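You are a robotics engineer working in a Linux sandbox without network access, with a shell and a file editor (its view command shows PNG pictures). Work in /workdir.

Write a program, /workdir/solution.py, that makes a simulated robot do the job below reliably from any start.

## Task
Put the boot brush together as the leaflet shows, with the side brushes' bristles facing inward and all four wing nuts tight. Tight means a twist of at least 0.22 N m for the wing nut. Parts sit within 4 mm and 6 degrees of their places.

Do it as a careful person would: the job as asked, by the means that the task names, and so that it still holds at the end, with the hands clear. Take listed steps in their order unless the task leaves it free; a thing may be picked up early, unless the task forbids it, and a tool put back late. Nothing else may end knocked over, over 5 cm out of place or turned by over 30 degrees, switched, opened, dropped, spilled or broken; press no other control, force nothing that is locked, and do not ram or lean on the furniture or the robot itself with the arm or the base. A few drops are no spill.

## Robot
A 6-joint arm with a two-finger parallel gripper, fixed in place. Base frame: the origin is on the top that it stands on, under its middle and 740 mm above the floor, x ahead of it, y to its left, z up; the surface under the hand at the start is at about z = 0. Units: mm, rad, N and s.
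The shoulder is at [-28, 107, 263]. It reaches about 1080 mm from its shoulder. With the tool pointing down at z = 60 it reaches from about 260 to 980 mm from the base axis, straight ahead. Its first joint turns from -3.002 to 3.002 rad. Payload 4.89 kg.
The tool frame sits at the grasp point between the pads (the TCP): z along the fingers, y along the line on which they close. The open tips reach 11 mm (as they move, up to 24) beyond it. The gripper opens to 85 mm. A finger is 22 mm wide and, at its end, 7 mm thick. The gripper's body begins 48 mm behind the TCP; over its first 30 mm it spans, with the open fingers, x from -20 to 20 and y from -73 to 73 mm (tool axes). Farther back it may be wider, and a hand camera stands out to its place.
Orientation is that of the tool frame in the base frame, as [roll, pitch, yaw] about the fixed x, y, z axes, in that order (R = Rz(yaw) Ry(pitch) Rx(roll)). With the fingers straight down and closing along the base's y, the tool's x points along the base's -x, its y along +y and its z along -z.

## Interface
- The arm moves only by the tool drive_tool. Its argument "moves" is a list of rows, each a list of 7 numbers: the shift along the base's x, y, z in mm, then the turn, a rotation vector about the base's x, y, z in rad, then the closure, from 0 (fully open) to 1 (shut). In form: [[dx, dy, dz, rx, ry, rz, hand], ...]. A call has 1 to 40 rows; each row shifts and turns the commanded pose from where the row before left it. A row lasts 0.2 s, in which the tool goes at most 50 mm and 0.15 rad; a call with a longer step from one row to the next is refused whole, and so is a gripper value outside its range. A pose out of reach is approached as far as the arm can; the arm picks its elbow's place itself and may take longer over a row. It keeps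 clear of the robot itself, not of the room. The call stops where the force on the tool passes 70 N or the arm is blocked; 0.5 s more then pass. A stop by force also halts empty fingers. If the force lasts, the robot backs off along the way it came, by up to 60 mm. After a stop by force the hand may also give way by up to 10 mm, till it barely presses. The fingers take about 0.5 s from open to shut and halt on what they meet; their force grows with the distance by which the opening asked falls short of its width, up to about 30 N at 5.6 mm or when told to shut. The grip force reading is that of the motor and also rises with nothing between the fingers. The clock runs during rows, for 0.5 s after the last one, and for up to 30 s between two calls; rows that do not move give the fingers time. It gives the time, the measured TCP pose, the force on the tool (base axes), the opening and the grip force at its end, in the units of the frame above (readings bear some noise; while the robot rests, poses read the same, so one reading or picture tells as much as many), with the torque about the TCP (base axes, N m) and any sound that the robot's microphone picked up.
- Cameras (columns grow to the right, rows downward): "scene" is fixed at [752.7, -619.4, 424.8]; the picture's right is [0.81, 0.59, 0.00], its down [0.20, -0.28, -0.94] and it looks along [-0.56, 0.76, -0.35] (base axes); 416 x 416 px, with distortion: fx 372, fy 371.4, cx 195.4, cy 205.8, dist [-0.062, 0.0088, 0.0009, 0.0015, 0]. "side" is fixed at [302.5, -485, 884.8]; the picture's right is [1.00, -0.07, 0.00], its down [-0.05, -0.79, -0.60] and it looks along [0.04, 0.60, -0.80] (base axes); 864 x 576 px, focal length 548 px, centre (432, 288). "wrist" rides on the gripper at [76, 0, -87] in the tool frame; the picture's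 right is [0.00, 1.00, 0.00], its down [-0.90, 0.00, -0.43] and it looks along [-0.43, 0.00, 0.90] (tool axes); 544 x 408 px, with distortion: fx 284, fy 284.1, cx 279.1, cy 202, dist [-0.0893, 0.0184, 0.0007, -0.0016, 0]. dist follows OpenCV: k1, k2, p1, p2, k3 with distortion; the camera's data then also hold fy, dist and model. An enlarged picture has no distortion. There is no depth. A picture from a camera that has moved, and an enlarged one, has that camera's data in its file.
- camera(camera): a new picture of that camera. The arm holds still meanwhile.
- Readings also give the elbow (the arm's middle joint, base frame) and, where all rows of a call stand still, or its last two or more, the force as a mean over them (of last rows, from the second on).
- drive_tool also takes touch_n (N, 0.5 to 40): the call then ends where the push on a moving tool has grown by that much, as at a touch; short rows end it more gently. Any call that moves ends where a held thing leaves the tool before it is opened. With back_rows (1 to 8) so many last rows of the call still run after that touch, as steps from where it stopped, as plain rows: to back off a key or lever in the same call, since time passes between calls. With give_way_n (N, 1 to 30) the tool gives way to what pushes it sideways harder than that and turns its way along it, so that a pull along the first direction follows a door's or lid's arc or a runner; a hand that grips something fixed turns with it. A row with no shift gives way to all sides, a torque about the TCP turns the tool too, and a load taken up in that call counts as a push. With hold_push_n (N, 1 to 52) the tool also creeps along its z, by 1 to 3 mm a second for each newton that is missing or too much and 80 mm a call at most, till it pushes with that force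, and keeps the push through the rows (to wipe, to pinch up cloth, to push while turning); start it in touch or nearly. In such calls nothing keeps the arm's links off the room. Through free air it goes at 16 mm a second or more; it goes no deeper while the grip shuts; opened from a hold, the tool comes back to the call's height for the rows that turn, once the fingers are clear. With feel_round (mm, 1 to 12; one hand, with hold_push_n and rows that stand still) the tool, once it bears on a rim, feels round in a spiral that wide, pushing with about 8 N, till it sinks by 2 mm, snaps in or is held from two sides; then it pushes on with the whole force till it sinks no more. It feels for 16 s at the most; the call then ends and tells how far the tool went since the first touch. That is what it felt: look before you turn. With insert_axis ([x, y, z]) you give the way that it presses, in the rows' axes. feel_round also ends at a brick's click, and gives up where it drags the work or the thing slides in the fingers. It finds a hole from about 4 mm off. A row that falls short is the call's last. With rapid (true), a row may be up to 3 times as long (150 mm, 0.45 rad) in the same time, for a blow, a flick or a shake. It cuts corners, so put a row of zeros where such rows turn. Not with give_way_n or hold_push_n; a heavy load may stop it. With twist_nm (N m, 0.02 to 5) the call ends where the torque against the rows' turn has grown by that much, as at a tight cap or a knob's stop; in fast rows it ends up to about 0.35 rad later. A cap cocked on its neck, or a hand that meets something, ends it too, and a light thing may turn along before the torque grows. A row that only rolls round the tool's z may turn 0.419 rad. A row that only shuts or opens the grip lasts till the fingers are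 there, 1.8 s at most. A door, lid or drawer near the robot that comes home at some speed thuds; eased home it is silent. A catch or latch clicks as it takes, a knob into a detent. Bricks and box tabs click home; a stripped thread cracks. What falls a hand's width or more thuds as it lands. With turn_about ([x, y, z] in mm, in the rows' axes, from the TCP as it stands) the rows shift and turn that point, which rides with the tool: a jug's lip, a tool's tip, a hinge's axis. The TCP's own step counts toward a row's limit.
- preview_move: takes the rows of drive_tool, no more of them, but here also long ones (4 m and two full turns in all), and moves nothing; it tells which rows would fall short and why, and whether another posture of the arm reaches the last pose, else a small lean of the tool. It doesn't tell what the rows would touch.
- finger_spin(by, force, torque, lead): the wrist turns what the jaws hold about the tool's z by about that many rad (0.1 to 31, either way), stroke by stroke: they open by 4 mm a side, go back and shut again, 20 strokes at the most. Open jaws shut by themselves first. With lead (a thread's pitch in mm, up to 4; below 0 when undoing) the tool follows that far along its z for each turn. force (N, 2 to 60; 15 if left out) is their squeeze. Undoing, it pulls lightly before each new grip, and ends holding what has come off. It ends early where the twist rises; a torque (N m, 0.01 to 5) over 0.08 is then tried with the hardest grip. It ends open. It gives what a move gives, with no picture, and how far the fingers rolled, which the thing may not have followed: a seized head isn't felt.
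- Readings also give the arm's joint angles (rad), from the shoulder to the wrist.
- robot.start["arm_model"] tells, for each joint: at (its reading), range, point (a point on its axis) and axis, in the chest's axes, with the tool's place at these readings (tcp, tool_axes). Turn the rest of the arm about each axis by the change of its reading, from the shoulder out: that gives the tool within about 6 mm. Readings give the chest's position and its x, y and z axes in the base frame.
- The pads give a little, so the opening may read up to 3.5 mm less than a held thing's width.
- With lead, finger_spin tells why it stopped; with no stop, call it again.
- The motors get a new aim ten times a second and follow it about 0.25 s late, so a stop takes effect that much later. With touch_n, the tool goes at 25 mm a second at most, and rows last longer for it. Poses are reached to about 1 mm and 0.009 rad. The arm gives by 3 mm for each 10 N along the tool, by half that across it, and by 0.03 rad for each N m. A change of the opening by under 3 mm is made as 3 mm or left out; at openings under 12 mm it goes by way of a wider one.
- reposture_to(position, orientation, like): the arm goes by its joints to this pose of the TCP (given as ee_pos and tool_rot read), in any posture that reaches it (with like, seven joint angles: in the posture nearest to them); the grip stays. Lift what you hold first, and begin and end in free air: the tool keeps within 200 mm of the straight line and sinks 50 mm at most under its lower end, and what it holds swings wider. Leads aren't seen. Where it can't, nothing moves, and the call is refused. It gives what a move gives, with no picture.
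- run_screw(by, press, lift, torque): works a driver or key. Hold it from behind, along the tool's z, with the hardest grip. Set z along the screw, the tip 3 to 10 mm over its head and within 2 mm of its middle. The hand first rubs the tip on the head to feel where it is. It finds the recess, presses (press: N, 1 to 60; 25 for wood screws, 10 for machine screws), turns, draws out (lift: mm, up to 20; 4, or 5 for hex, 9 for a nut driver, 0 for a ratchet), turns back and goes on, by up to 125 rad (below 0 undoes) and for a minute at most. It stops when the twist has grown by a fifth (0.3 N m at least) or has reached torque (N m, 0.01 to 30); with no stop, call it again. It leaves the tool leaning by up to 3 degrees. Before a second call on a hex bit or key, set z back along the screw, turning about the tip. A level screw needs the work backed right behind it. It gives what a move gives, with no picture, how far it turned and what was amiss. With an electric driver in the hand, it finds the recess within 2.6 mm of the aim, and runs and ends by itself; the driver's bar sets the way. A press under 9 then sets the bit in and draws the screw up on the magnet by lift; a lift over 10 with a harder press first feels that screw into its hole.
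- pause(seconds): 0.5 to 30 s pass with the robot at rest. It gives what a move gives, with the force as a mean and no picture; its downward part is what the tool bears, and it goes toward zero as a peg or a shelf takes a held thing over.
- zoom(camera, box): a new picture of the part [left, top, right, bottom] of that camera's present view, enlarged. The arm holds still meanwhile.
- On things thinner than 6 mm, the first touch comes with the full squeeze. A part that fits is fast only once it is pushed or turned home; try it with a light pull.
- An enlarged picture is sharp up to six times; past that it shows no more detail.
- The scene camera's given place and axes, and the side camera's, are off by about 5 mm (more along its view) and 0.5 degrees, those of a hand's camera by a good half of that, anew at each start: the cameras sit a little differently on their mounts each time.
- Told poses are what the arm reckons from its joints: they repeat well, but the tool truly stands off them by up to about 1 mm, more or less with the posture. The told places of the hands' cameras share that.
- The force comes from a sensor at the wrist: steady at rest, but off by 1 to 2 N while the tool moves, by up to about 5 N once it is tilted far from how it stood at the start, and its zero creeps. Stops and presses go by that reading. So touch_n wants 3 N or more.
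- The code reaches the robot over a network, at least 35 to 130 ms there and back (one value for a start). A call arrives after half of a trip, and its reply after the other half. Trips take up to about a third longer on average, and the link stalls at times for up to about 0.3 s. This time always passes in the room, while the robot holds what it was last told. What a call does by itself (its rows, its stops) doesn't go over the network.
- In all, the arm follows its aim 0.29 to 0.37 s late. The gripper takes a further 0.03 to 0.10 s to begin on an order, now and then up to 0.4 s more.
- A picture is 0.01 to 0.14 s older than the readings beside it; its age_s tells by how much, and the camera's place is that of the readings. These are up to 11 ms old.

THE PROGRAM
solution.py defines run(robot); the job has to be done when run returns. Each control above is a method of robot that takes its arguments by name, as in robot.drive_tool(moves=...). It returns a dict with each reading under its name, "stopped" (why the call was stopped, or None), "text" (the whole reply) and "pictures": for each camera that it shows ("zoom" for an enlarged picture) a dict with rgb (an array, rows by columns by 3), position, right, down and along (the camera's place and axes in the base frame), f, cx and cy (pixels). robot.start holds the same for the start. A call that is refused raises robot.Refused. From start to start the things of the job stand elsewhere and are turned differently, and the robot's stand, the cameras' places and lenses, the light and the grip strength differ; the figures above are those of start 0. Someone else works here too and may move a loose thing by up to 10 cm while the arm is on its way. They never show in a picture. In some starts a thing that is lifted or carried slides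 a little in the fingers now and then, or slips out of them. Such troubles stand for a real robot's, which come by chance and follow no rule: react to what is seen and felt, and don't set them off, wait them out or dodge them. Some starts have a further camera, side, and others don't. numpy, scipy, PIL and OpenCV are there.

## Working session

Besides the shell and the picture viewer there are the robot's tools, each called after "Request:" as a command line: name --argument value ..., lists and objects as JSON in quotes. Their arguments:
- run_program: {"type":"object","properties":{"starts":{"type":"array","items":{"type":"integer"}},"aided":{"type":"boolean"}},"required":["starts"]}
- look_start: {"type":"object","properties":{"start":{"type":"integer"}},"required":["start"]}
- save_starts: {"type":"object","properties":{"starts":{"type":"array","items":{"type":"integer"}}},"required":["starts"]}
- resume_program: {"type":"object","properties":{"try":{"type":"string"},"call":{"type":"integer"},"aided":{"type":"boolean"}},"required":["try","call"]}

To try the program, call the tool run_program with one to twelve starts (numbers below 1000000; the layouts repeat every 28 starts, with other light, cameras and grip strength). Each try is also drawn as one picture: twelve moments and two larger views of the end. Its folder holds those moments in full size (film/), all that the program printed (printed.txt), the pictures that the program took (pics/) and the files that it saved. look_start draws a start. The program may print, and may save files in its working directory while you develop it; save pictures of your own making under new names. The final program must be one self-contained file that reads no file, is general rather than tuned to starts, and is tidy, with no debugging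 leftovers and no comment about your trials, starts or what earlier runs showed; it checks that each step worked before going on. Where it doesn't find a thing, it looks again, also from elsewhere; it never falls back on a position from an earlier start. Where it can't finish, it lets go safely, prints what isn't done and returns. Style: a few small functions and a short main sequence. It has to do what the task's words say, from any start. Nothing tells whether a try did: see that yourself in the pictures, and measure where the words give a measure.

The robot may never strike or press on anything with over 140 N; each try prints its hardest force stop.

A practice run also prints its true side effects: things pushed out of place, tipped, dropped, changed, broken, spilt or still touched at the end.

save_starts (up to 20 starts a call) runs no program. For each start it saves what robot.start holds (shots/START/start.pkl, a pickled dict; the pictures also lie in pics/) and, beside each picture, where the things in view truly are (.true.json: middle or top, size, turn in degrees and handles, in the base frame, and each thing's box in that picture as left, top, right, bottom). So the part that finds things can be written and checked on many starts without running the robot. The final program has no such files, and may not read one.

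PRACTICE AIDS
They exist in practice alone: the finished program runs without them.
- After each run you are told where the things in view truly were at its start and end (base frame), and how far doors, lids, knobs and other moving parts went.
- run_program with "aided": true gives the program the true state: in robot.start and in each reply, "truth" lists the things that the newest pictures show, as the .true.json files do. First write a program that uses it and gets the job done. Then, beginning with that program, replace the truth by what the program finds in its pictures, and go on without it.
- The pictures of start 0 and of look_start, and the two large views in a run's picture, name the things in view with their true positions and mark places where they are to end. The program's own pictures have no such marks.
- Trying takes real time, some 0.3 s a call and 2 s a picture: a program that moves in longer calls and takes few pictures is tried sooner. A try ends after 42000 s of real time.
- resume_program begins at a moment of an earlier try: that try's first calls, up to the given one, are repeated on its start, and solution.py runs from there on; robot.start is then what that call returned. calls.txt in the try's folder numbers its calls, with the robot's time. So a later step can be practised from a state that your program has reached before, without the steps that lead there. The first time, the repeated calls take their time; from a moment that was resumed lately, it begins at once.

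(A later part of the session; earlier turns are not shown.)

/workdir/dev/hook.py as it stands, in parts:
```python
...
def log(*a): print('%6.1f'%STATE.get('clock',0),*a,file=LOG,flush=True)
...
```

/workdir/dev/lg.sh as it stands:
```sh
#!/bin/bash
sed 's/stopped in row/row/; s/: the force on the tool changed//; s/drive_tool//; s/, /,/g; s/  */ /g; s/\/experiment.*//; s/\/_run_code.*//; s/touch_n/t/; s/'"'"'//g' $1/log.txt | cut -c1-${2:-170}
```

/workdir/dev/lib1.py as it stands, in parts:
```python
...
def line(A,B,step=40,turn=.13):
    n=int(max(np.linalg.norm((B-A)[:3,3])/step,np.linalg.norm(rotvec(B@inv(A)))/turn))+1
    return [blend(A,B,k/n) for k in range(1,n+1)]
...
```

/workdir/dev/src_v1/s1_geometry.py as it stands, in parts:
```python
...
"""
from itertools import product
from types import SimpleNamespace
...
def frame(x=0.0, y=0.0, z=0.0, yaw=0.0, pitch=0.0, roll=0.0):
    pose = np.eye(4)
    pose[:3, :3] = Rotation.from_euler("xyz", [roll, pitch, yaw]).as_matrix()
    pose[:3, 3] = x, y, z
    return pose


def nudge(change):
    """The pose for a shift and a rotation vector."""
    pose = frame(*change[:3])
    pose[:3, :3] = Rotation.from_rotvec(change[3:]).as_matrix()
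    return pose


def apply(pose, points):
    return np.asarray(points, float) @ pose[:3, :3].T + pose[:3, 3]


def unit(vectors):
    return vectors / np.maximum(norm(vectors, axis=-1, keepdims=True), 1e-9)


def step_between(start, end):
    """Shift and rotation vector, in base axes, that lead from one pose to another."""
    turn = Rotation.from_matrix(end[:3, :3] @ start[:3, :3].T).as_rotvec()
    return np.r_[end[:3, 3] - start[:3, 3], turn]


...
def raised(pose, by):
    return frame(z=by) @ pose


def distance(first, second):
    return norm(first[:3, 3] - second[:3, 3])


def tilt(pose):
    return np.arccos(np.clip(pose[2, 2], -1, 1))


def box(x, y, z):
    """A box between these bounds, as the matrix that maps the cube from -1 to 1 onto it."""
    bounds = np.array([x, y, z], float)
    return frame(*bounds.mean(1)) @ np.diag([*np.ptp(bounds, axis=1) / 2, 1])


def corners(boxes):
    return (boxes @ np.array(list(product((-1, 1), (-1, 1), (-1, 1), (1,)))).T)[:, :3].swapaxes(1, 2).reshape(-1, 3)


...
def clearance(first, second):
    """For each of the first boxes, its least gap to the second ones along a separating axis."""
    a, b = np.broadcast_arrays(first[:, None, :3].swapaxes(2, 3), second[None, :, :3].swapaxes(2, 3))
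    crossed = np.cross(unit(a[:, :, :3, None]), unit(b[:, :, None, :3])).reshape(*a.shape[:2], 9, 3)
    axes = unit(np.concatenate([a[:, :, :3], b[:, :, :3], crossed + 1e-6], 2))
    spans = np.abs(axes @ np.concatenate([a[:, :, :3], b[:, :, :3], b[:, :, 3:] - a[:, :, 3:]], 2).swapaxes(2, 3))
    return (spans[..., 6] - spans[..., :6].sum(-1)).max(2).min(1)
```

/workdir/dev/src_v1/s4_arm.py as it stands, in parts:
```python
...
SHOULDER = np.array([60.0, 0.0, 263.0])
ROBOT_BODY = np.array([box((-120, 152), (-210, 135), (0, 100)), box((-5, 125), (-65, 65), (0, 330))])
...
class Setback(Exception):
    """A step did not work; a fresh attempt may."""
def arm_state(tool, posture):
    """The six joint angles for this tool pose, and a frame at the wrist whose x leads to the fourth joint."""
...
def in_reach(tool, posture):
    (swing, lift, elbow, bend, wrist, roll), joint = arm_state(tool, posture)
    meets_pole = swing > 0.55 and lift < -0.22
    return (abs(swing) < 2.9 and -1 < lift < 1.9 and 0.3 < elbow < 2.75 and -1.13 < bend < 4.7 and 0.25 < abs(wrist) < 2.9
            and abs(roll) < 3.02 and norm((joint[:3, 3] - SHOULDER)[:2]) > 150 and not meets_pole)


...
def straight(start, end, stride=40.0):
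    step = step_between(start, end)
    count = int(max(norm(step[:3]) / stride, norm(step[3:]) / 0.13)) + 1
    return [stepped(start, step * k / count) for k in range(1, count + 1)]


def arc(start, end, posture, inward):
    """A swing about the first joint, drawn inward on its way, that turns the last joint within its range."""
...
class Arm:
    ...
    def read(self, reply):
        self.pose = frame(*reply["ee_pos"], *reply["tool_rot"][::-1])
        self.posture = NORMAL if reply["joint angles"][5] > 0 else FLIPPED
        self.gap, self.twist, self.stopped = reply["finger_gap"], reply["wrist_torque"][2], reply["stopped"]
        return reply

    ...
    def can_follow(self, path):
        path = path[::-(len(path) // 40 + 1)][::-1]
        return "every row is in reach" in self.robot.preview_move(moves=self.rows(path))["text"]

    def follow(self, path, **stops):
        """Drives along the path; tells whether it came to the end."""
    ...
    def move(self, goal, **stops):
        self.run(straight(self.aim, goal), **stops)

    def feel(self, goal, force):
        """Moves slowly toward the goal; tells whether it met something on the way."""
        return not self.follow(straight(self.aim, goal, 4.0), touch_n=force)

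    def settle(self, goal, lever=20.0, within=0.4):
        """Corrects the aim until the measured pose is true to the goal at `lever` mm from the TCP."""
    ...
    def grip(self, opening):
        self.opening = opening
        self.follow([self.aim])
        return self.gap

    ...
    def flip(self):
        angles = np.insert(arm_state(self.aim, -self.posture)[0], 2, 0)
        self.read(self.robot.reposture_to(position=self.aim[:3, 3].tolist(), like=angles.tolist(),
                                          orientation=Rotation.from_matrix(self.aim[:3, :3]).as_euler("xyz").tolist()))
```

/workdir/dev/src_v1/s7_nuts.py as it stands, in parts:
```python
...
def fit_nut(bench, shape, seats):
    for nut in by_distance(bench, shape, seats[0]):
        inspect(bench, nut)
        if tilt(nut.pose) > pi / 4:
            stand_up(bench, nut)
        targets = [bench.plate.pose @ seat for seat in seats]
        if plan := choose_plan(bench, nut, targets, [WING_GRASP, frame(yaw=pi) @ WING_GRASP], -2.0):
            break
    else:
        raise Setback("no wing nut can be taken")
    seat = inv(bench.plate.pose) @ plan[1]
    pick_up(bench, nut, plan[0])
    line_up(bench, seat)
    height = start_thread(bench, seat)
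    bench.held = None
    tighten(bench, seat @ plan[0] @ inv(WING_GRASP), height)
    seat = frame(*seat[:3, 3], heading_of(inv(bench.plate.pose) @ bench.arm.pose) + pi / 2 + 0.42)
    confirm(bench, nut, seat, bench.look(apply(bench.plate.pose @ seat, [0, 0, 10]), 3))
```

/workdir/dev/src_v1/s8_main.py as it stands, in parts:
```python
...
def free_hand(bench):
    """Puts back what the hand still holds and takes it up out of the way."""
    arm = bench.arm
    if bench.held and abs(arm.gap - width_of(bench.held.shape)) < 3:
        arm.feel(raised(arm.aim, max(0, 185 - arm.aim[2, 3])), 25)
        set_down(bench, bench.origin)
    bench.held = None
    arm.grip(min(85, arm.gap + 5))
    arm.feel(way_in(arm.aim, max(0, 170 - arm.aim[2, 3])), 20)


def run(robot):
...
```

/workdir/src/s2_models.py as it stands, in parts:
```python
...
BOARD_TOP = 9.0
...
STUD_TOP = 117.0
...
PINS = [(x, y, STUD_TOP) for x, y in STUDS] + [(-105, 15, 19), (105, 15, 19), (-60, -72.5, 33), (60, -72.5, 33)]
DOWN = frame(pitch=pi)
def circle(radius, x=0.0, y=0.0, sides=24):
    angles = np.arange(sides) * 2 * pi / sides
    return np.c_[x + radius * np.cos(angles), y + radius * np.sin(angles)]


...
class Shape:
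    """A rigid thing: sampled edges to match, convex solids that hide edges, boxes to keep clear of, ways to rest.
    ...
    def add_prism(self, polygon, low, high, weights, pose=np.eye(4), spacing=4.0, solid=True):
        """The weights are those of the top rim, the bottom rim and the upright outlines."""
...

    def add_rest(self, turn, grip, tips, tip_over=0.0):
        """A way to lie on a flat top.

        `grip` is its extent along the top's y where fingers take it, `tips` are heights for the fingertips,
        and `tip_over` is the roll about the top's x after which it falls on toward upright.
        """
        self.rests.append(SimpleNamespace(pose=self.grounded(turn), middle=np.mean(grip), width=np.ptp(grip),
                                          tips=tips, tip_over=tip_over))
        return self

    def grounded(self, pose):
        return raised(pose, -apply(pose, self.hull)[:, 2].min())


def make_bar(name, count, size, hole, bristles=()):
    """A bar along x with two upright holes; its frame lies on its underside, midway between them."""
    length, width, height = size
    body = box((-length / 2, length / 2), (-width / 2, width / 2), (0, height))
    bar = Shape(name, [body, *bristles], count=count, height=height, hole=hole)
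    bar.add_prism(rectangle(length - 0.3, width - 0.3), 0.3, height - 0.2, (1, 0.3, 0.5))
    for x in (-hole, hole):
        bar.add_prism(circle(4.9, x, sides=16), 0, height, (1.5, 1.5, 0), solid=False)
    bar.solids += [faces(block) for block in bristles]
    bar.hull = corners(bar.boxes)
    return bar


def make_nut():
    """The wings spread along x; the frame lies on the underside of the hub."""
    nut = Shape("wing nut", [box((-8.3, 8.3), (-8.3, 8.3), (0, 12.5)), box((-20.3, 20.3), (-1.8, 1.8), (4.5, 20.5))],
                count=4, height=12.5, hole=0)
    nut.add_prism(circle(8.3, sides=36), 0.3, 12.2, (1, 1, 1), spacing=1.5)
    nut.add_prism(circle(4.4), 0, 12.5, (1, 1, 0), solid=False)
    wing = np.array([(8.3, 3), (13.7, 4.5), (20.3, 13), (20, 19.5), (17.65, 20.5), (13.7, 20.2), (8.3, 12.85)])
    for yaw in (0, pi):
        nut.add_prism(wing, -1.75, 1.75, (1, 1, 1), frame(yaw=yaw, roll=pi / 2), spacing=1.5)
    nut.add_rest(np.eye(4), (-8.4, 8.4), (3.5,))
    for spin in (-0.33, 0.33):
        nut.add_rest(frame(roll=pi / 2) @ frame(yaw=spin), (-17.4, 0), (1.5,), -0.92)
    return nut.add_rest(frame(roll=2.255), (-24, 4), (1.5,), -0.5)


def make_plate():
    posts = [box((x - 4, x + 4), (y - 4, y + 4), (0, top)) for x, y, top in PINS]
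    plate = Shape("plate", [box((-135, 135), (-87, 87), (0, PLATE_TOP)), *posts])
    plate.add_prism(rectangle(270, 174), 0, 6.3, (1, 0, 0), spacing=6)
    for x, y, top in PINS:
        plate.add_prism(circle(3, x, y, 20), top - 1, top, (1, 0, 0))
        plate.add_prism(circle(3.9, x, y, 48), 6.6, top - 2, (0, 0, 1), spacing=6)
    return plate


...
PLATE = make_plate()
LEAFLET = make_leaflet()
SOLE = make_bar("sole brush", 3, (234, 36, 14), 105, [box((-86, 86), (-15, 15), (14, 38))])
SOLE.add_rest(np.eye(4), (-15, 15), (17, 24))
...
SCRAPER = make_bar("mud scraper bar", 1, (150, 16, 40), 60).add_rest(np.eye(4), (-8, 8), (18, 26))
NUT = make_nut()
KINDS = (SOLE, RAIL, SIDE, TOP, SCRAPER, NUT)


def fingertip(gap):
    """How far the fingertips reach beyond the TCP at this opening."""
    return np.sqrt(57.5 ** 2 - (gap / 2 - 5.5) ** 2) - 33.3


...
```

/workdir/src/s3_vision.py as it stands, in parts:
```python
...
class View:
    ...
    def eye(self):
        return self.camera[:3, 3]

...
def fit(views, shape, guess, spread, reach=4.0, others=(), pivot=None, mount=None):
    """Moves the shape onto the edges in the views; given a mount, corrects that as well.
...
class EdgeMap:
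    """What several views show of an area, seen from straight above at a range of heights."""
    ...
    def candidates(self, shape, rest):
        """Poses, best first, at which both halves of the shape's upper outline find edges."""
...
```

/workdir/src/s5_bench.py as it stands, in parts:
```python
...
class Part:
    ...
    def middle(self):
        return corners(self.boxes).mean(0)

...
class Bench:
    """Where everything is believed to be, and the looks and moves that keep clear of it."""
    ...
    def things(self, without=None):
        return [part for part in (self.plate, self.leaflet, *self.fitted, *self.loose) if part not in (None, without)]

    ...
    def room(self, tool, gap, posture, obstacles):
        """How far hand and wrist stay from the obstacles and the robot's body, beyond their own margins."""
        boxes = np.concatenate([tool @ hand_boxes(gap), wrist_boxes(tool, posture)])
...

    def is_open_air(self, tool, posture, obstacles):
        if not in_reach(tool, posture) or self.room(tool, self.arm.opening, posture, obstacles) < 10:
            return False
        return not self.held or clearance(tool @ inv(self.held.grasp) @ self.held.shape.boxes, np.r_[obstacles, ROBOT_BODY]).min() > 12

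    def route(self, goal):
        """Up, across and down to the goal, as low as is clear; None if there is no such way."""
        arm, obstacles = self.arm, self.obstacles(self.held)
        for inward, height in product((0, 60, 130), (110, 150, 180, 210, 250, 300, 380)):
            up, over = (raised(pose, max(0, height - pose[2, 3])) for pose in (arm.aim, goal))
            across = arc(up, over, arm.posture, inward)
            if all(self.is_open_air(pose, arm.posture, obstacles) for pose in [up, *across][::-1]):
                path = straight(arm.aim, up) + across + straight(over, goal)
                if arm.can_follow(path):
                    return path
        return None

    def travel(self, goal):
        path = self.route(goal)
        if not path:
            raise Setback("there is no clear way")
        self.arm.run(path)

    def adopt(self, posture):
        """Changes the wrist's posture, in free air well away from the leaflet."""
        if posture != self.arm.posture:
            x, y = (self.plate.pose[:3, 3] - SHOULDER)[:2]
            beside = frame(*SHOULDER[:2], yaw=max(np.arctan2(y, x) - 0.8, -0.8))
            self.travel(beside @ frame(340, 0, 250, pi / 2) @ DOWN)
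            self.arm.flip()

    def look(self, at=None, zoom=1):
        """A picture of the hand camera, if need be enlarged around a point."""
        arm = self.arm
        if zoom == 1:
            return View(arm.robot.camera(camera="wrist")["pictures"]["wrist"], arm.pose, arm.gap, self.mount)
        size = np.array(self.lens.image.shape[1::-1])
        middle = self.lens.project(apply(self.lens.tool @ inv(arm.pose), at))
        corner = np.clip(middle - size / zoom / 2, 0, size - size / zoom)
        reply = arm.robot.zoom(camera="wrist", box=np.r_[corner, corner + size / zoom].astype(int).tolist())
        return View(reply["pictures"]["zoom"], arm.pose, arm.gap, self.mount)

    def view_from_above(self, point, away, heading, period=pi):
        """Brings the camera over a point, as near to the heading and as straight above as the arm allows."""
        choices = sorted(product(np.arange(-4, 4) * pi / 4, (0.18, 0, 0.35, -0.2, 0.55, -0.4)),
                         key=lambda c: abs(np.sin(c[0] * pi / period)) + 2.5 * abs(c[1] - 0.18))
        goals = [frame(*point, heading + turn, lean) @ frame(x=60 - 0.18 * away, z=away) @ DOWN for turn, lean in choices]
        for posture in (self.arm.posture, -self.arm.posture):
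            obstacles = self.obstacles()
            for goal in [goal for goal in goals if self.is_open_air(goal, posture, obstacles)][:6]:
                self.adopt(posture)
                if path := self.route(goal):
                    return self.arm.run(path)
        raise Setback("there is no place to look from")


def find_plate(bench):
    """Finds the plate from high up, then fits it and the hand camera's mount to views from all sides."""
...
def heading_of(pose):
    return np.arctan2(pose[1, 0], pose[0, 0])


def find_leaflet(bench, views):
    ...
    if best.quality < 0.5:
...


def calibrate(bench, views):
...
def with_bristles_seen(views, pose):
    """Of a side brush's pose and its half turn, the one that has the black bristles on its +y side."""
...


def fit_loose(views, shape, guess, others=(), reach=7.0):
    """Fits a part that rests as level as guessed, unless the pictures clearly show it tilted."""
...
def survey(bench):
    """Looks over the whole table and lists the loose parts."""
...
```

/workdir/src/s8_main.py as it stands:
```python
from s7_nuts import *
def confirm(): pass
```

```bash
cd /workdir; python3 - <<'E'
def sub(f,a,b,n=1):
    s=open(f).read(); assert s.count(a)>=1,(f,a); open(f,'w').write(s.replace(a,b) if n==0 else s.replace(a,b,n))
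f='src/s2_models.py'
s=open(f).read()
a=s.index('    def add_rest('); b=s.index('def make_bar')
s=s[:a]+'''    def grounded(self, pose):
        """The pose shifted so that the thing stands on z = 0, centred on the origin."""
        points = apply(pose, self.hull)
        return frame(*-(points.min(0) + points.max(0))[:2] / 2, -points[:, 2].min()) @ pose

    def resting(self, turn, tips, width=None, tip_over=0.0):
        """A way to lie on a flat top, to be gripped along the top's y.

        `tips` are heights for the fingertips, `width` is the thing's width between them, and `tip_over`
        is a roll about the top's x after which the thing falls on toward upright.
        """
        pose = self.grounded(turn)
        return SimpleNamespace(pose=pose, tips=tips, width=width or np.ptp(apply(pose, self.hull)[:, 1]), tip_over=tip_over)


'''+s[b:]
a=s.index('    nut.add_rest(np.eye(4)'); b=s.index('def make_plate')
s=s[:a]+'''    lying = [frame(roll=pi / 2) @ frame(yaw=spin) for spin in (-0.33, 0.33)]
    nut.rests = [nut.resting(np.eye(4), (3.5,)), *(nut.resting(turn, (1.5,)) for turn in (*lying, frame(roll=2.255)))]
    return nut


'''+s[b:]
s=s.replace('''def make_bar(name, count, size, hole, bristles=()):''','''def make_bar(name, count, size, hole, rests, bristles=()):''')
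s=s.replace('''    bar.hull = corners(bar.boxes)
''','''    bar.hull = corners(bar.boxes)
    bar.rests = [bar.resting(frame(roll=roll), *facts) for roll, *facts in rests]
''')
a=s.index('SOLE = make_bar'); b=s.index('NUT = make_nut()')
s=s[:a]+'''SOLE = make_bar("sole brush", 3, (234, 36, 14), 105, [(0, (17, 24), 30)], [box((-86, 86), (-15, 15), (14, 38))])
RAIL = make_bar("spacer rail", 2, (136, 28, 30), 48, [(0, (16, 22))])
SIDE = make_bar("side brush", 2, (136, 24, 45), 48, [(0, (18, 29))], [box((-62, 62), (12, 42), (4, 41))])
TOP = make_bar("top bar", 2, (136, 28, 12), 48, [(0, (2.5,))])
SCRAPER = make_bar("mud scraper bar", 1, (150, 16, 40), 60, [(0, (18, 26))])
'''+s[b:]
s=s.replace('''NUT = make_nut()
''','''NUT = make_nut()
STUD = Shape("stud", []).add_prism(circle(3), -1, 0, (1, 0, 0))
''')
open(f,'w').write(s)

f='src/s5_bench.py'
s=open(f).read()
a=s.index('    def is_open_air'); b=s.index('    def look(')
s=s[:a]+'''    def is_open_air(self, tool, posture, obstacles):
        if self.room(tool, self.arm.opening, posture, obstacles) < 10:
            return False
        held = self.held
        return not held or clearance(tool @ inv(held.grasp) @ held.shape.boxes, np.r_[obstacles, ROBOT_BODY]).min() > 12

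    def route(self, goal):
        """Up, across and down to the goal, as low as is clear; None if there is no such way."""
        arm, obstacles = self.arm, self.obstacles(self.held)
        radial = unit((arm.aim[:3, 3] - SHOULDER)[:2])
        for outward, inward, height in product((0, 80, -60), (0, 60, 130, -80), (110, 150, 180, 210, 250, 300, 380)):
            up, over = (raised(pose, max(0, height - pose[2, 3])) for pose in (frame(*outward * radial) @ arm.aim, goal))
            rise, across = straight(arm.aim, up), arc(up, over, arm.posture, inward)
            if (all(in_reach(pose, arm.posture) for pose in across[::-1])
                    and all(self.is_open_air(pose, arm.posture, obstacles) for pose in (rise[0 if outward else -1:] + across)[::-1])
                    and arm.can_follow(path := rise + across + straight(over, goal))):
                return path
        return None

    def go(self, goal):
        """Travels to the goal; tells whether there was a way."""
        if path := self.route(goal):
            self.arm.run(path)
        return bool(path)

    def adopt(self, posture):
        """Changes the wrist's posture, in free air well away from the leaflet; tells whether that worked."""
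        x, y = (self.plate.pose[:3, 3] - SHOULDER)[:2]
        beside = frame(*SHOULDER[:2], yaw=max(np.arctan2(y, x) - 0.8, -0.8))
        if posture != self.arm.posture and any(self.go(beside @ frame(340, 0, 250, yaw) @ DOWN) for yaw in (pi / 2, -pi / 2)):
            self.arm.flip()
        return posture == self.arm.posture

    def move_plate(self, pose):
        pose = frame(*pose[:2, 3], BOARD_TOP, heading_of(pose))
        for part in self.fitted:
            part.pose = pose @ inv(self.plate.pose) @ part.pose
        self.plate.pose = pose

'''+s[b:]
a=s.index('            for goal in [goal for goal in goals'); b=s.index('        raise Setback("there is no place to look from")')
s=s[:a]+'''            usable = (goal for goal in goals if in_reach(goal, posture) and self.is_open_air(goal, posture, obstacles))
            if any(self.adopt(posture) and self.go(goal) for goal in islice(usable, 6)):
                return
'''+s[b:]
open(f,'w').write(s)
sub('src/s1_geometry.py','import product','import islice, product')
E
cat > src/s6_handling.py <<'E'
from s5_bench import *
# ---------------------------------------------------------------- picking up and putting down

def inspect(bench, part):
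    """Measures a loose part in two close views; a wing nut may have rolled and is searched for around its place."""
    shape, views, heading = part.shape, [], heading_of(part.pose)
    for sign in (-1, 1):
        if shape is NUT:
            bench.view_from_above(part.middle + apply(frame(yaw=heading), [0, sign * 70, 0]), 120, heading)
            views.append(bench.look(part.middle, 3))
        else:
            bench.view_from_above(part.middle + apply(frame(yaw=heading), [sign * 40, sign * 20, 0]), 150, heading + pi / 2)
            views.append(bench.look())
    guesses, others = [part.pose], bench.things(part)
    if shape is NUT:
        edge_map = EdgeMap(views, frame(*part.middle[:2], part.bottom + 3), (100, 100), 1.0)
        guesses += [raised(guess, -3) for rest in shape.rests for guess in edge_map.candidates(shape, rest.pose)[:3]]
    taken = np.concatenate([other.boxes for other in others])
    quality, found = max((fit_loose(views, shape, guess, others, 4) for guess in guesses),
                         key=lambda item: item[0] - (clearance(item[1].boxes, taken).min() < -8))
    if quality < (0.45 if shape is NUT else 0.55):
        raise Setback(f"the {shape.name} is no longer where it was")
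    part.pose = with_bristles_seen(views, found.pose) if shape is SIDE else found.pose


def grasps_of(shape, rests, leans):
    """Tool poses in the frame of a part that rests in such a way, each with the width gripped, best first."""
    grasps, offsets = [], np.arange(-5, 6) / 7 if shape.hole else [0]
    for rest in rests:
        for offset, turn, lean, tip in product(offsets, (0, pi), leans, rest.tips):
            tips = frame(offset * shape.hole, 0, tip + 11 * abs(np.sin(lean)), turn, lean)
            cost = abs(offset) + 1.5 * abs(lean) + (tip - rest.tips[0]) / 30 + rest.width / 100
            grasps.append((cost, inv(rest.pose) @ tips @ frame(z=fingertip(rest.width)) @ DOWN, rest.width))
    return [(grasp, width) for _, grasp, width in sorted(grasps, key=lambda item: item[0])]


def way_in(tool, rise):
    """The tool pose from which the open fingers come down onto a thing, square to their closing line."""
    closing = tool[:3, 1]
    return frame(*rise * unit([0, 0, 1] - closing[2] * closing)) @ tool


def approach(bench, part, grasps, targets, most_roll=pi):
    """Chooses a grasp and a target at which the hand fits, and brings it near; returns the target or None."""
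    arm, obstacles = bench.arm, bench.obstacles(part)
    for (play, least), posture in product(((8, 1.5), (5, 0.5), (3, -0.5)), (arm.posture, -arm.posture)):
        def usable(tool, gaps, least):
            return (all(in_reach(way_in(tool, rise), posture) for rise in (0, 60, max(60, 150 - tool[2, 3])))
                    and all(bench.room(way_in(tool, rise), gap, posture, obstacles) > least
                            for rise, gap in zip((0, 0, 25, 50), gaps[:1] + gaps[1:] * 3)))

        def first_target(grasp, width):
            return next((target for target in targets if arm_state(target @ grasp, posture)[0][5] < most_roll
                         and usable(target @ grasp, (width, width + 4), 0)), None)

        plans = ((grasp, width, first_target(grasp, width)) for grasp, width in grasps
                 if usable(part.pose @ grasp, (width, width + 2 * play), least))
        for grasp, width, target in islice((plan for plan in plans if plan[2] is not None), 5):
            if not bench.adopt(posture):
                break
            arm.grip(width + 2 * play)
            pick, place = part.pose @ grasp, target @ grasp
            up, over = (raised(tool, max(0, 150 - tool[2, 3])) for tool in (pick, place))
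            route = bench.route(way_in(pick, 50))
            if route and arm.can_follow([*route, pick, up, *arc(up, over, posture, 0), *straight(over, place)]):
                arm.run(route)
                part.grasp, part.width = grasp, width
                return target
    return None


def pick_up(bench, part, slack=3.0, deeper=0.0):
    """From the pose above it: a last look, then feels down, grips and lifts."""
    arm, shape = bench.arm, part.shape
    view = bench.look(part.middle, 3 if shape is NUT else 1)
    result = fit([view], shape, part.pose, (1.5, 1.5, 0.01, 0.002, 0.002, 0.03), 2.5, bench.things(part), frame(*part.middle))
    if result.quality < (0.4 if shape is NUT else 0.5):
        raise Setback(f"the {shape.name} has moved")
    part.pose = result.pose
    tool = part.pose @ part.grasp
    arm.settle(way_in(tool, 45), within=0.8)
    if arm.feel(raised(tool, -deeper), 5):
        if distance(arm.pose, tool) > 3:
            raise Setback(f"the fingers met something beside the {shape.name}")
        tool = raised(tool, arm.pose[2, 3] + 0.6 - tool[2, 3])
    arm.settle(tool, within=0.6)
    if abs(arm.grip(0) - part.width) > slack or arm.gap < 2:
        raise Setback(f"the fingers missed the {shape.name}")
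    part.grasp = part.grasp @ nudge(step_between(np.eye(4), inv(part.pose @ part.grasp) @ arm.pose) * [1, 0, 1, 0, 1, 0])
    bench.held, part.width = part, arm.gap
    arm.move(way_in(tool, 50))


def let_go(bench):
    arm, part = bench.arm, bench.held
    part.pose, bench.held = arm.pose @ inv(part.grasp), None
    arm.grip(part.width + 5)
    arm.feel(way_in(arm.aim, 25), 15)
    arm.move(way_in(arm.aim, 35))


def set_down(bench, target):
    arm, tool = bench.arm, target @ bench.held.grasp
    if not bench.go(raised(tool, 45)):
        raise Setback("there is no clear way to a free place")
    arm.move(raised(tool, 10))
    arm.feel(raised(tool, -12), 4)
    arm.move(raised(arm.aim, 2 * abs(tool[2, 1])))
    let_go(bench)


def free_places(bench, part, turn):
    """Poses on the board, nearest first, at which the part, so turned, is well apart from the others."""
    others, pose = np.concatenate([other.boxes for other in bench.things(part)]), raised(part.shape.grounded(turn), 2)
    spots = [bench.plate.pose @ frame(x, y) for x in range(-320, 321, 40) for y in (-155, -100, -45, 10, 60)]
    spots = [spot for spot in spots if 300 < norm((spot[:3, 3] - SHOULDER)[:2]) < 600]
    poses = [spot @ frame(yaw=yaw * pi / 4) @ pose for spot in sorted(spots, key=lambda spot: distance(spot, part.pose)) for yaw in range(8)]
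    return [pose for pose in poses if clearance(pose @ part.shape.boxes, others).min() > 45]


def wing_tip_grasps(nut):
    """Grasps on the wing tips of a lying nut, and how it is turned once the hand has leaned over with it."""
    top, wings = nut.pose[:3, 2], nut.pose[:3, 0]
    level = frame(*apply(nut.pose, [0, 0, 16]), np.arctan2(top[1], top[0]))
    roll = 0.4 * wings[2] * np.sign(wings @ level[:3, 1])
    hold, depth = level @ frame(roll=roll), level[2, 3] - nut.bottom - 32 * abs(roll) - 1
    grasps = [inv(nut.pose) @ hold @ frame(corner, 0, -depth, pitch=lean) @ frame(-11, 0, fingertip(41), pi) @ DOWN
              for lean, corner in ((0.2, 4.5), (0, 12), (0.35, 3))]
    return [(grasp, 41) for grasp in grasps], frame(pitch=-1.15) @ inv(hold) @ nut.pose


def rearrange(bench, part):
    """Takes a part to a free place, turning it toward upright if the hand has room; tells whether that worked."""
    shape, rest, ways = part.shape, part.rest, []
    if shape is NUT and rest is not shape.rests[0]:
        ways.append((*wing_tip_grasps(part), 3.0))
    if rest.tip_over:
        ways.append((grasps_of(shape, [rest], (0,)), frame(roll=rest.tip_over) @ rest.pose, 0.0))
    rests = [shape.resting(frame(yaw=k * pi / 8) @ rest.pose, (1.5,)) for k in range(8)] if shape is NUT else [rest]
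    ways.append((grasps_of(shape, rests, (0, 0.3, -0.3, 0.6, -0.6, 0.9, -0.9)), rest.pose, 0.0))
    for grasps, turn, deeper in ways:
        if (target := approach(bench, part, grasps, free_places(bench, part, turn))) is not None:
            pick_up(bench, part, 30 if shape is NUT else 7, deeper)
            set_down(bench, target)
            part.pose = shape.grounded(part.pose)
            part.pose = frame(*Part(shape, target).middle[:2], BOARD_TOP) @ part.pose
            return True
    return False


def take(bench, shape, seats, grasps, most_roll=pi):
    """Picks up the handiest part of this kind so that it can go to one of the seats; returns that seat."""
    targets = [bench.plate.pose @ seat for seat in seats]
    parts = [part for part in bench.loose if part.shape is shape]
    for part in sorted(parts, key=lambda part: (part.rest is not shape.rests[0], distance(part.pose, targets[0]))):
        for _ in range(5):
            inspect(bench, part)
            if part.rest is shape.rests[0] and (target := approach(bench, part, grasps, targets, most_roll)) is not None:
                pick_up(bench, part)
                return inv(bench.plate.pose) @ target
            if not rearrange(bench, part):
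                break
    raise Setback(f"no {shape.name} can be taken")
E
cat > src/s7_fitting.py <<'E'
from s6_handling import *
# ---------------------------------------------------------------- putting the parts on

NUT_SEAT = 109.0
LEAD = 1.25 / (2 * pi)
TIGHT = 0.45
HUB_GRASPS = grasps_of(NUT, NUT.rests[:1], (0,))


def measure_hold(bench, view):
    """Finds how the held part sits in the fingers."""
    part = bench.held
    if abs(bench.arm.gap - part.width) > 3:
        raise Setback(f"the {part.shape.name} has slipped")
    pads, spread = view.tool @ frame(z=15), (5, 1.5, 1, 0.01, 0.04, 0.1 if part.shape is NUT else 0.02)
    result = max((fit([view], part.shape, view.tool @ inv(part.grasp), np.multiply(spread, wider), reach, pivot=pads)
                  for wider, reach in ((1, 3), (3, 10))), key=lambda f: f.quality)
    if result.quality < (0.4 if part.shape is NUT else 0.5):
        raise Setback(f"the {part.shape.name} has slid in the fingers")
    part.pose, part.grasp = result.pose, inv(result.pose) @ view.tool


def measure_plate(bench, views):
    """Follows the plate, which the work on it may have shifted."""
    others = [part for part in (bench.held, *bench.fitted) if part]
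    result = max((fit(views, PLATE, bench.plate.pose, (shift, shift, 0.2, 0.0005, 0.0005, shift / 300), 1.7 * shift, others)
                  for shift in (1.5, 4, 8)), key=lambda f: f.quality)
    if result.quality < 0.4:
        raise Setback("the plate has moved")
    bench.move_plate(result.pose)


def line_up(bench, seat):
    """Holds the part beside its studs, to see both in one picture."""
    for aside in sorted((-45, 45), key=lambda y: norm(apply(seat, [0, y, 0])[:2] - [0, -40])):
        beside = bench.plate.pose @ raised(seat, STUD_TOP + 18 - seat[2, 3]) @ frame(y=aside)
        if bench.go(beside @ bench.held.grasp):
            view = bench.look()
            measure_hold(bench, view)
            return measure_plate(bench, [view])
    raise Setback("there is no clear way to the studs")


def slide_on(bench, seat):
    """Lowers the held bar over its two studs or pins; tells whether it came down to its seat."""
    arm, bar = bench.arm, bench.held
    hole = apply(seat, [bar.shape.hole, 0, 0])
    entry = min(PINS, key=lambda pin: norm(pin[:2] - hole[:2]))[2] - seat[2, 3]

    def tool(height, x=0.0, y=0.0, twist=0.0):
        return bench.plate.pose @ seat @ frame(x, y, height, twist / bar.shape.hole) @ bar.grasp

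    arm.move(tool(STUD_TOP + 18 - seat[2, 3]))
    arm.move(tool(entry + 18))
    for search in [(0, 0, 0), (1.3, 0, 0), (-1.3, 0, 0), (0, 1.3, 0), (0, -1.3, 0), (0, 0, 1.3), (0, 0, -1.3)]:
        arm.settle(tool(entry + 3, *search), bar.shape.hole)
        if not arm.feel(raised(arm.aim, -10), 12):
            for force, within in ((10, 2), (20, min(12, entry - 6))):
                arm.feel(raised(arm.aim, tool(-5)[2, 3] - arm.aim[2, 3]), force)
                if arm.pose[2, 3] < tool(within)[2, 3]:
                    return True
            break
    arm.feel(raised(arm.aim, tool(entry + 18)[2, 3] - arm.aim[2, 3]), 25)
    return False


def confirm(bench, part, seat, view):
    """Counts the part as fitted if the view shows it on its seat."""
    target = bench.plate.pose @ seat
    result = fit([view], part.shape, target, (1, 1, 3, 0.01, 0.03, 0.02), 3, bench.fitted)
    if result.quality < 0.45 or distance(result.pose, target) > 3.5:
        raise Setback(f"the {part.shape.name} is not on its seat")
    part.pose = target
    bench.loose.remove(part)
    bench.fitted.append(part)


def shows_hole(shape, grasp):
    x, _, z = max(apply(inv(grasp), [[x, 0, shape.height] for x in (-shape.hole, shape.hole)]), key=lambda p: p[0])
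    return 30 < x < 71 + 0.14 * (z + 87)


def fit_bar(bench, shape, seats):
    grasps = [grasp for grasp in grasps_of(shape, shape.rests[:1], (0, 0.2, 0.4, 0.6)) if shows_hole(shape, grasp[0])]
    seat = take(bench, shape, seats, grasps)
    bar = bench.held
    for _ in range(3):
        line_up(bench, seat)
        if slide_on(bench, seat):
            let_go(bench)
            return confirm(bench, bar, seat, bench.look())
    raise Setback(f"the {shape.name} does not go onto its studs")


def measure_stud(bench, seat, view):
    top = bench.plate.pose @ frame(*seat[:2, 3], STUD_TOP)
    result = fit([view], STUD, top, (1.5, 1.5, 0.01, 0.001, 0.001, 0.001), 1.5, [bench.held])
    if result.quality > 0.4:
        bench.move_plate(result.pose @ inv(top) @ bench.plate.pose)


def start_thread(bench, seat):
    """Sets the held nut on its stud and turns it; returns its pose if the thread then holds against a pull."""
    arm, nut, entry = bench.arm, bench.held, STUD_TOP - NUT_SEAT

    def tool(height, turn=0.0):
        return bench.plate.pose @ seat @ frame(z=height, yaw=-turn) @ nut.grasp

    arm.settle(tool(entry + 24), 0, 0.8)
    view = bench.look(apply(bench.plate.pose @ seat, [0, 0, entry + 18]), 4)
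    measure_hold(bench, view)
    measure_stud(bench, seat, view)
    arm.settle(tool(entry + 3), 0, 0.35)
    arm.feel(raised(arm.aim, -9), 5)
    height = arm.pose[2, 3] - tool(0)[2, 3] - 0.7
    arm.follow([tool(height - LEAD * turn, turn) for turn in np.linspace(0, 1.25 * pi, 30)], twist_nm=0.25)
    pose = arm.pose @ inv(nut.grasp)
    if arm.feel(raised(arm.aim, 5), 5):
        return pose
    arm.move(raised(arm.aim, 20))
    return None


def tighten(bench, pose):
    """Runs a nut down in half turns with the pads on its hub, where their edges bear on the wings."""
    arm = bench.arm
    arm.grip(46)
    arm.move(raised(arm.aim, 0))
    arm.roll(-pi)
    start, height = pose @ frame(yaw=pi) @ HUB_GRASPS[0][0], pose[2, 3] - BOARD_TOP - NUT_SEAT
    if abs(step_between(start, arm.aim)[5]) > pi / 2:
        start = pose @ HUB_GRASPS[0][0]
    for _ in range(16):
        arm.settle(start, 0, 0.9)
        if abs(arm.grip(0) - 17) > 4:
            raise Setback("the fingers missed the wing nut's hub")
        sink = np.clip(height, 0, LEAD * pi)
        if not arm.roll(pi, sink, 0.4 if height > 2 else 0.25, twist_nm=0.18):
            break
        height, start = height - sink, raised(start, -sink)
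        arm.grip(46)
        arm.roll(-pi)
    twists = []
    while len(twists) < 24 and (len(twists) < 2 or min(twists[-2:]) < TIGHT):
        arm.roll(0.07, stride=0.04)
        twists.append(arm.twist)
    pose = arm.pose @ frame(yaw=-0.42) @ inv(HUB_GRASPS[0][0])
    arm.roll(-0.1)
    arm.grip(46)
    arm.move(raised(arm.aim, 30))
    if min(twists[-2:]) < TIGHT:
        raise Setback("the wing nut does not come tight")
    return pose


def fit_nut(bench, shape, seats):
    seat = take(bench, shape, seats, HUB_GRASPS, -2.38)
    nut = bench.held
    for _ in range(4):
        line_up(bench, seat)
        if (pose := start_thread(bench, seat)) is not None:
            break
    else:
        raise Setback("the thread does not catch")
    bench.held = None
    pose = tighten(bench, frame(*(bench.plate.pose @ seat)[:2, 3], pose[2, 3], heading_of(pose)))
    seat = frame(*seat[:3, 3], heading_of(inv(bench.plate.pose) @ pose))
    confirm(bench, nut, seat, bench.look(apply(bench.plate.pose @ seat, [0, 0, 10]), 3))
E
rm src/s7_nuts.py; git -C /workdir status >/dev/null 2>&1; cp dev/src_v1/s8_main.py src/s8_main.py; python3 - <<'E'
f='/workdir/src/s8_main.py'
s=open(f).read().replace('s7_nuts','s7_fitting')
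a=s.index('    if bench.held and abs'); b=s.index('    bench.held = None')
s=s[:a]+'''    if bench.held and arm.gap > 2:
        part = bench.held
        arm.feel(raised(arm.aim, max(0, 185 - arm.aim[2, 3])), 25)
        obstacles = bench.obstacles(part)
        for target in free_places(bench, part, part.rest.pose):
            tool = target @ part.grasp
            if in_reach(tool, arm.posture) and bench.room(tool, part.width + 5, arm.posture, obstacles) > 0 and bench.route(raised(tool, 45)):
                set_down(bench, target)
                break
'''+s[b:]
open(f,'w').write(s)
E
cat > dev/e11.py <<'E'
def experiment(robot):
    b=Bench(robot); views=find_plate(b); calibrate(b,views); find_leaflet(b,views+survey(b))
    for k,nut in enumerate([p for p in b.loose if p.shape is NUT and tilt(p.pose)>.5]):
        try:
            inspect(b,nut)
            for m in range(3):
                if tilt(nut.pose)<.5: break
                t=_time.process_time(); ok=rearrange(b,nut); log('REARRANGE',ok,'gap',nut.__dict__.get('width'),'cpu %.0f'%(_time.process_time()-t))
                if not ok: break
                inspect(b,nut)
        except Setback: free_hand(b)
E
python3 dev/build.py hook e11
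```

```text
1175 lines
```

Request:
run_program --starts '[6,7,8,22]'

```text
start 6: the program ran to its end; ended at 177 s after 92 calls; force stops 0; side effects: none; picture: runs/016_start6/film.png
truly, at the start (base frame, mm): mud scraper bar middle [239.0, -393.0, 29.0], turned 88.0 degrees; sole brush middle [247.0, -70.0, 28.0], turned -90.0 degrees; sole brush middle [233.0, 175.0, 28.0], turned -90.0 degrees; sole brush middle [152.0, -311.0, 24.0], turned -67.0 degrees; spacer rail middle [425.0, 120.0, 24.0], turned -90.0 degrees; side brush middle [425.0, 200.0, 32.0], turned -90.0 degrees; top bar middle [425.0, 280.0, 15.0], turned -90.0 degrees; spacer rail middle [425.0, -260.0, 24.0], turned -90.0 degrees; side brush middle [520.0, -328.0, 31.0], turned 84.0 degrees; top bar middle [458.0, -428.0, 15.0], turned -99.0 degrees; wing nut middle [290.0, 306.0, 18.0], turned 122.0 degrees; wing nut middle [319.0, 246.0, 18.0], turned 175.0 degrees; wing nut middle [281.0, 176.0, 18.0], turned -87.0 degrees; wing nut middle [305.0, 120.0, 19.0], turned 0.0 degrees; boot brush leaflet middle [625.0, -70.0, 133.0], turned -90.0 degrees; boot brush plate middle [395.0, -70.0, 67.0], turned -90.0 degrees
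truly, at the end (base frame, mm): mud scraper bar middle [239.0, -393.0, 29.0], turned 88.0 degrees; sole brush middle [247.0, -70.0, 28.0], turned -90.0 degrees; sole brush middle [233.0, 175.0, 28.0], turned -90.0 degrees; sole brush middle [152.0, -311.0, 24.0], turned -67.0 degrees; spacer rail middle [425.0, 120.0, 24.0], turned -90.0 degrees; side brush middle [425.0, 200.0, 32.0], turned -90.0 degrees; top bar middle [425.0, 280.0, 15.0], turned -90.0 degrees; spacer rail middle [425.0, -260.0, 24.0], turned -90.0 degrees; side brush middle [520.0, -328.0, 31.0], turned 84.0 degrees; top bar middle [458.0, -428.0, 15.0], turned -99.0 degrees; wing nut middle [292.0, 304.0, 17.0], turned 122.0 degrees; wing nut middle [321.0, 245.0, 17.0], turned 175.0 degrees; wing nut middle [318.0, -312.0, 19.0], turned 141.0 degrees; wing nut middle [305.0, 120.0, 19.0], turned 0.0 degrees; blue work board middle [355.0, -70.0, 5.0], turned -90.0 degrees; boot brush plate middle [395.0, -70.0, 67.0], turned -90.0 degrees
real 238 s, cpu 64 s, sim 177 s, 24 pictures

start 7: the program ran to its end; ended at 35 s after 27 calls; force stops 0; side effects: none; picture: runs/016_start7/film.png
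truly, at the start (base frame, mm): mud scraper bar middle [456.0, -25.0, 29.0], turned -45.0 degrees; sole brush middle [224.0, 125.0, 28.0], turned -45.0 degrees; sole brush middle [41.0, 288.0, 28.0], turned -45.0 degrees; sole brush middle [367.0, -104.0, 26.0], turned 115.0 degrees; spacer rail middle [216.0, 385.0, 24.0], turned -45.0 degrees; side brush middle [159.0, 442.0, 32.0], turned -45.0 degrees; top bar middle [103.0, 499.0, 15.0], turned -45.0 degrees; spacer rail middle [484.0, 117.0, 24.0], turned -45.0 degrees; side brush middle [541.0, 60.0, 32.0], turned 135.0 degrees; top bar middle [598.0, 4.0, 15.0], turned -45.0 degrees; wing nut middle [-1.0, 430.0, 18.0], turned -143.0 degrees; wing nut middle [50.0, 398.0, 18.0], turned 70.0 degrees; wing nut middle [92.0, 339.0, 19.0], turned 45.0 degrees; wing nut middle [153.0, 299.0, 18.0], turned -179.0 degrees; boot brush leaflet middle [559.0, 334.0, 133.0], turned -47.0 degrees; boot brush plate middle [329.0, 230.0, 67.0], turned -45.0 degrees
truly, at the end (base frame, mm): mud scraper bar middle [456.0, -25.0, 29.0], turned -45.0 degrees; sole brush middle [224.0, 125.0, 28.0], turned -45.0 degrees; sole brush middle [41.0, 288.0, 28.0], turned -45.0 degrees; sole brush middle [367.0, -104.0, 26.0], turned 115.0 degrees; spacer rail middle [216.0, 385.0, 24.0], turned -45.0 degrees; side brush middle [159.0, 442.0, 32.0], turned -45.0 degrees; top bar middle [103.0, 499.0, 15.0], turned -45.0 degrees; spacer rail middle [484.0, 117.0, 24.0], turned -45.0 degrees; side brush middle [541.0, 60.0, 32.0], turned 135.0 degrees; top bar middle [598.0, 4.0, 15.0], turned -45.0 degrees; wing nut middle [-1.0, 430.0, 18.0], turned -143.0 degrees; wing nut middle [50.0, 398.0, 18.0], turned 70.0 degrees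; wing nut middle [92.0, 339.0, 19.0], turned 45.0 degrees; wing nut middle [153.0, 299.0, 18.0], turned -179.0 degrees; blue work board middle [301.0, 202.0, 5.0], turned -45.0 degrees; boot brush plate middle [329.0, 230.0, 67.0], turned -45.0 degrees
CRASH Refused('row 2 steps farther than a row can; nothing moved')
real 45 s, cpu 5 s, sim 34 s, 9 pictures

start 8: the program ran to its end; ended at 37 s after 27 calls; force stops 0; side effects: none; picture: runs/016_start8/film.png
truly, at the start (base frame, mm): mud scraper bar middle [456.0, -25.0, 29.0], turned -45.0 degrees; sole brush middle [224.0, 125.0, 28.0], turned -45.0 degrees; sole brush middle [41.0, 288.0, 28.0], turned -45.0 degrees; sole brush middle [386.0, -151.0, 26.0], turned 48.0 degrees; spacer rail middle [216.0, 385.0, 24.0], turned -45.0 degrees; side brush middle [159.0, 442.0, 32.0], turned -45.0 degrees; top bar middle [103.0, 499.0, 15.0], turned -45.0 degrees; spacer rail middle [479.0, 109.0, 24.0], turned 129.0 degrees; side brush middle [597.0, 92.0, 32.0], turned 131.0 degrees; top bar middle [544.0, -15.0, 15.0], turned -150.0 degrees; wing nut middle [32.0, 430.0, 18.0], turned -18.0 degrees; wing nut middle [-68.0, 296.0, 9.0], turned 79.0 degrees; wing nut middle [100.0, 350.0, 18.0], turned -178.0 degrees; wing nut middle [163.0, 310.0, 18.0], turned -51.0 degrees
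truly, at the end (base frame, mm): mud scraper bar middle [456.0, -25.0, 29.0], turned -45.0 degrees; sole brush middle [224.0, 125.0, 28.0], turned -45.0 degrees; sole brush middle [41.0, 288.0, 28.0], turned -45.0 degrees; sole brush middle [386.0, -151.0, 26.0], turned 48.0 degrees; spacer rail middle [216.0, 385.0, 24.0], turned -45.0 degrees; side brush middle [159.0, 442.0, 32.0], turned -45.0 degrees; top bar middle [103.0, 499.0, 15.0], turned -45.0 degrees; spacer rail middle [479.0, 109.0, 24.0], turned 129.0 degrees; side brush middle [597.0, 92.0, 32.0], turned 131.0 degrees; top bar middle [544.0, -15.0, 15.0], turned -150.0 degrees; wing nut middle [32.0, 430.0, 18.0], turned -18.0 degrees; wing nut middle [-68.0, 296.0, 9.0], turned 79.0 degrees; wing nut middle [100.0, 350.0, 18.0], turned -178.0 degrees; wing nut middle [163.0, 310.0, 18.0], turned -51.0 degrees; blue work board middle [301.0, 202.0, 5.0], turned -45.0 degrees; boot brush plate middle [329.0, 230.0, 67.0], turned -45.0 degrees
CRASH Refused('row 2 steps farther than a row can; nothing moved')
real 46 s, cpu 5 s, sim 37 s, 9 pictures

start 22: the program ran to its end; ended at 100 s after 55 calls; force stops 0; side effects: none; picture: runs/016_start22/film.png
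truly, at the start (base frame, mm): mud scraper bar middle [471.0, -34.0, 29.0], turned 144.0 degrees; sole brush middle [260.0, 90.0, 28.0], turned -45.0 degrees; sole brush middle [76.0, 253.0, 28.0], turned -45.0 degrees; sole brush middle [393.0, -173.0, 25.0], turned -170.0 degrees; spacer rail middle [236.0, 341.0, 24.0], turned 147.0 degrees; side brush middle [194.0, 407.0, 32.0], turned -45.0 degrees; top bar middle [138.0, 463.0, 15.0], turned -45.0 degrees; spacer rail middle [520.0, 81.0, 24.0], turned -45.0 degrees; side brush middle [576.0, 24.0, 32.0], turned 135.0 degrees; top bar middle [633.0, -32.0, 15.0], turned -45.0 degrees; wing nut middle [6.0, 258.0, 9.0], turned 128.0 degrees; wing nut middle [-30.0, 358.0, 8.0], turned 29.0 degrees; wing nut middle [41.0, 376.0, 18.0], turned 46.0 degrees; wing nut middle [166.0, 265.0, 19.0], turned 45.0 degrees; boot brush leaflet middle [527.0, 357.0, 133.0], turned -45.0 degrees; boot brush plate middle [364.0, 194.0, 67.0], turned -45.0 degrees
truly, at the end (base frame, mm): mud scraper bar middle [471.0, -34.0, 29.0], turned 144.0 degrees; sole brush middle [260.0, 90.0, 28.0], turned -45.0 degrees; sole brush middle [76.0, 253.0, 28.0], turned -45.0 degrees; sole brush middle [393.0, -173.0, 25.0], turned -170.0 degrees; spacer rail middle [236.0, 341.0, 24.0], turned 147.0 degrees; side brush middle [194.0, 407.0, 32.0], turned -45.0 degrees; top bar middle [138.0, 463.0, 15.0], turned -45.0 degrees; spacer rail middle [520.0, 81.0, 24.0], turned -45.0 degrees; side brush middle [576.0, 24.0, 32.0], turned 135.0 degrees; top bar middle [633.0, -32.0, 15.0], turned -45.0 degrees; wing nut middle [6.0, 258.0, 9.0], turned 128.0 degrees; wing nut middle [-30.0, 358.0, 8.0], turned 29.0 degrees; wing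 nut middle [41.0, 376.0, 18.0], turned 46.0 degrees; wing nut middle [166.0, 265.0, 19.0], turned 45.0 degrees; boot brush plate middle [364.0, 194.0, 67.0], turned -45.0 degrees; blue work board middle [336.0, 166.0, 5.0], turned -45.0 degrees
real 152 s, cpu 55 s, sim 100 s, 19 pictures
```

```bash
cd /workdir; for s in 6 7 8 22; do echo == $s; dev/lg.sh runs/016_start$s 120 | grep -v "preview\|let_go\|reposture\|fit plate\|SURVEY" | sed 's/ M \[[^]]*\]//'; done
```

```text
== 6
 95.4 INSPECT wing(-246,-112,-0.9|2|89) shots 15
 120.2 fit wing nut [17] q 0.69 d [ 0.65 0.01 -0.8 0. 0.17 0. ] [pick_up,rearrange]
 124.7 #60 {t: 5} -> row 12 [279.1,175.9,31.8] F [-0.1,2.2,1.0] gap 51.3 pick_up/rearrange
 144.7 #70 {t: 4} -> row 5: the held thing left the tool; [340.1,-339.6,32.0] F [-0.5,3.2,1.4] gap 
 150.0 REARRANGE True gap 40.5 cpu 0
 156.9 INSPECT wing(243,-78,-0.6|-129|0) shots 18
 166.7 INSPECT wing(-373,-104,-0.5|-147|89) shots 20
 166.7 REARRANGE False gap None cpu 2
 176.6 INSPECT wing(-314,-73,-0.6|-94|89) shots 22
 176.6 REARRANGE False gap None cpu 2
== 7
 34.5 Traceback (most recent call last):
 File "solution.py",line 1159,in run
 try: (globals().get(experiment) or _run)(Spy(robot))
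 ~~~~~~~~~~~~~~~~~~~~~~~~~~~~~~~~~~~~~^^^^^^^^^^^^
 File "solution.py",line 1166,in experiment
 b=Bench(robot); views=find_plate(b); calibrate(b,views); find_leaflet(b,views+survey(b))
 ~~~~~~^^^
 File "solution.py",line 1142,in survey
 r=_survey(b,*a); P=b.plate.pose
 File "solution.py",line 702,in survey
 bench.view_from_above(apply(plate,[x,y,20]),290,heading_of(plate) + pi / 2)
 ~~~~~~~~~~~~~~~~~~~~~^^^^^^^^^^^^^^^^^^^^^^^^^^^^^^^^^^^^^^^^^^^^^^^^^^^^^^^^^^^
 File "solution.py",line 635,in view_from_above
 if any(self.adopt(posture) and self.go(goal) for goal in islice(usable,6)):
 ~~~^^^^^^^^^^^^^^^^^^^^^^^^^^^^^^^^^^^^^^^^^^^^^^^^^^^^^^^^^^^^^^^^^^^^^
 File "solution.py",line 635,in <genexpr>
 if any(self.adopt(posture) and self.go(goal) for goal in islice(usable,6)):
 ~~~~~~~^^^^^^
 File "solution.py",line 599,in go
 self.arm.run(path)
 ~~~~~~~~~~~~^^^^^^
 File "solution.py",line 491,in run
 if not self.follow(path,**stops):
 ~~~~~~~~~~~^^^^^^^^^^^^^^^
 File "solution.py",line 483,in follow
 reply = self.read(self.robot.(moves=self.rows(piece),**stops))
 ~~~~~~~~~~~~~~~~~~~~~^^^^^^^^^^^^^^^^^^^^^^^^^^^^^^^^^
 File "solution.py",line 1112,in call
 s.n+=1; out=getattr(s.r,name)(**kw); STATE[clock]=out.get(clock,STATE.get(clock,0)); STATE[last]=out
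 ~~~~~~~~~~~~~~~~~^^^^^^
 ~~~~~~~~~~~~^^
Refused: row 2 steps farther than a row can; nothing moved

== 8
 36.8 Traceback (most recent call last):
 File "solution.py",line 1159,in run
 try: (globals().get(experiment) or _run)(Spy(robot))
 ~~~~~~~~~~~~~~~~~~~~~~~~~~~~~~~~~~~~~^^^^^^^^^^^^
 File "solution.py",line 1166,in experiment
 b=Bench(robot); views=find_plate(b); calibrate(b,views); find_leaflet(b,views+survey(b))
 ~~~~~~^^^
 File "solution.py",line 1142,in survey
 r=_survey(b,*a); P=b.plate.pose
 File "solution.py",line 702,in survey
 bench.view_from_above(apply(plate,[x,y,20]),290,heading_of(plate) + pi / 2)
 ~~~~~~~~~~~~~~~~~~~~~^^^^^^^^^^^^^^^^^^^^^^^^^^^^^^^^^^^^^^^^^^^^^^^^^^^^^^^^^^^
 File "solution.py",line 635,in view_from_above
 if any(self.adopt(posture) and self.go(goal) for goal in islice(usable,6)):
 ~~~^^^^^^^^^^^^^^^^^^^^^^^^^^^^^^^^^^^^^^^^^^^^^^^^^^^^^^^^^^^^^^^^^^^^^
 File "solution.py",line 635,in <genexpr>
 if any(self.adopt(posture) and self.go(goal) for goal in islice(usable,6)):
 ~~~~~~~^^^^^^
 File "solution.py",line 599,in go
 self.arm.run(path)
 ~~~~~~~~~~~~^^^^^^
 File "solution.py",line 491,in run
 if not self.follow(path,**stops):
 ~~~~~~~~~~~^^^^^^^^^^^^^^^
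 File "solution.py",line 483,in follow
 reply = self.read(self.robot.(moves=self.rows(piece),**stops))
 ~~~~~~~~~~~~~~~~~~~~~^^^^^^^^^^^^^^^^^^^^^^^^^^^^^^^^^
 File "solution.py",line 1112,in call
 s.n+=1; out=getattr(s.r,name)(**kw); STATE[clock]=out.get(clock,STATE.get(clock,0)); STATE[last]=out
 ~~~~~~~~~~~~~~~~~^^^^^^
 ~~~~~~~~~~~~^^
Refused: row 2 steps farther than a row can; nothing moved

== 22
 91.0 INSPECT wing(-297,-211,-8.3|173|88) shots 15
 91.0 REARRANGE False gap None cpu 1
 100.1 INSPECT wing(-358,-101,0.5|90|90) shots 17
 100.1 REARRANGE False gap None cpu 1
```

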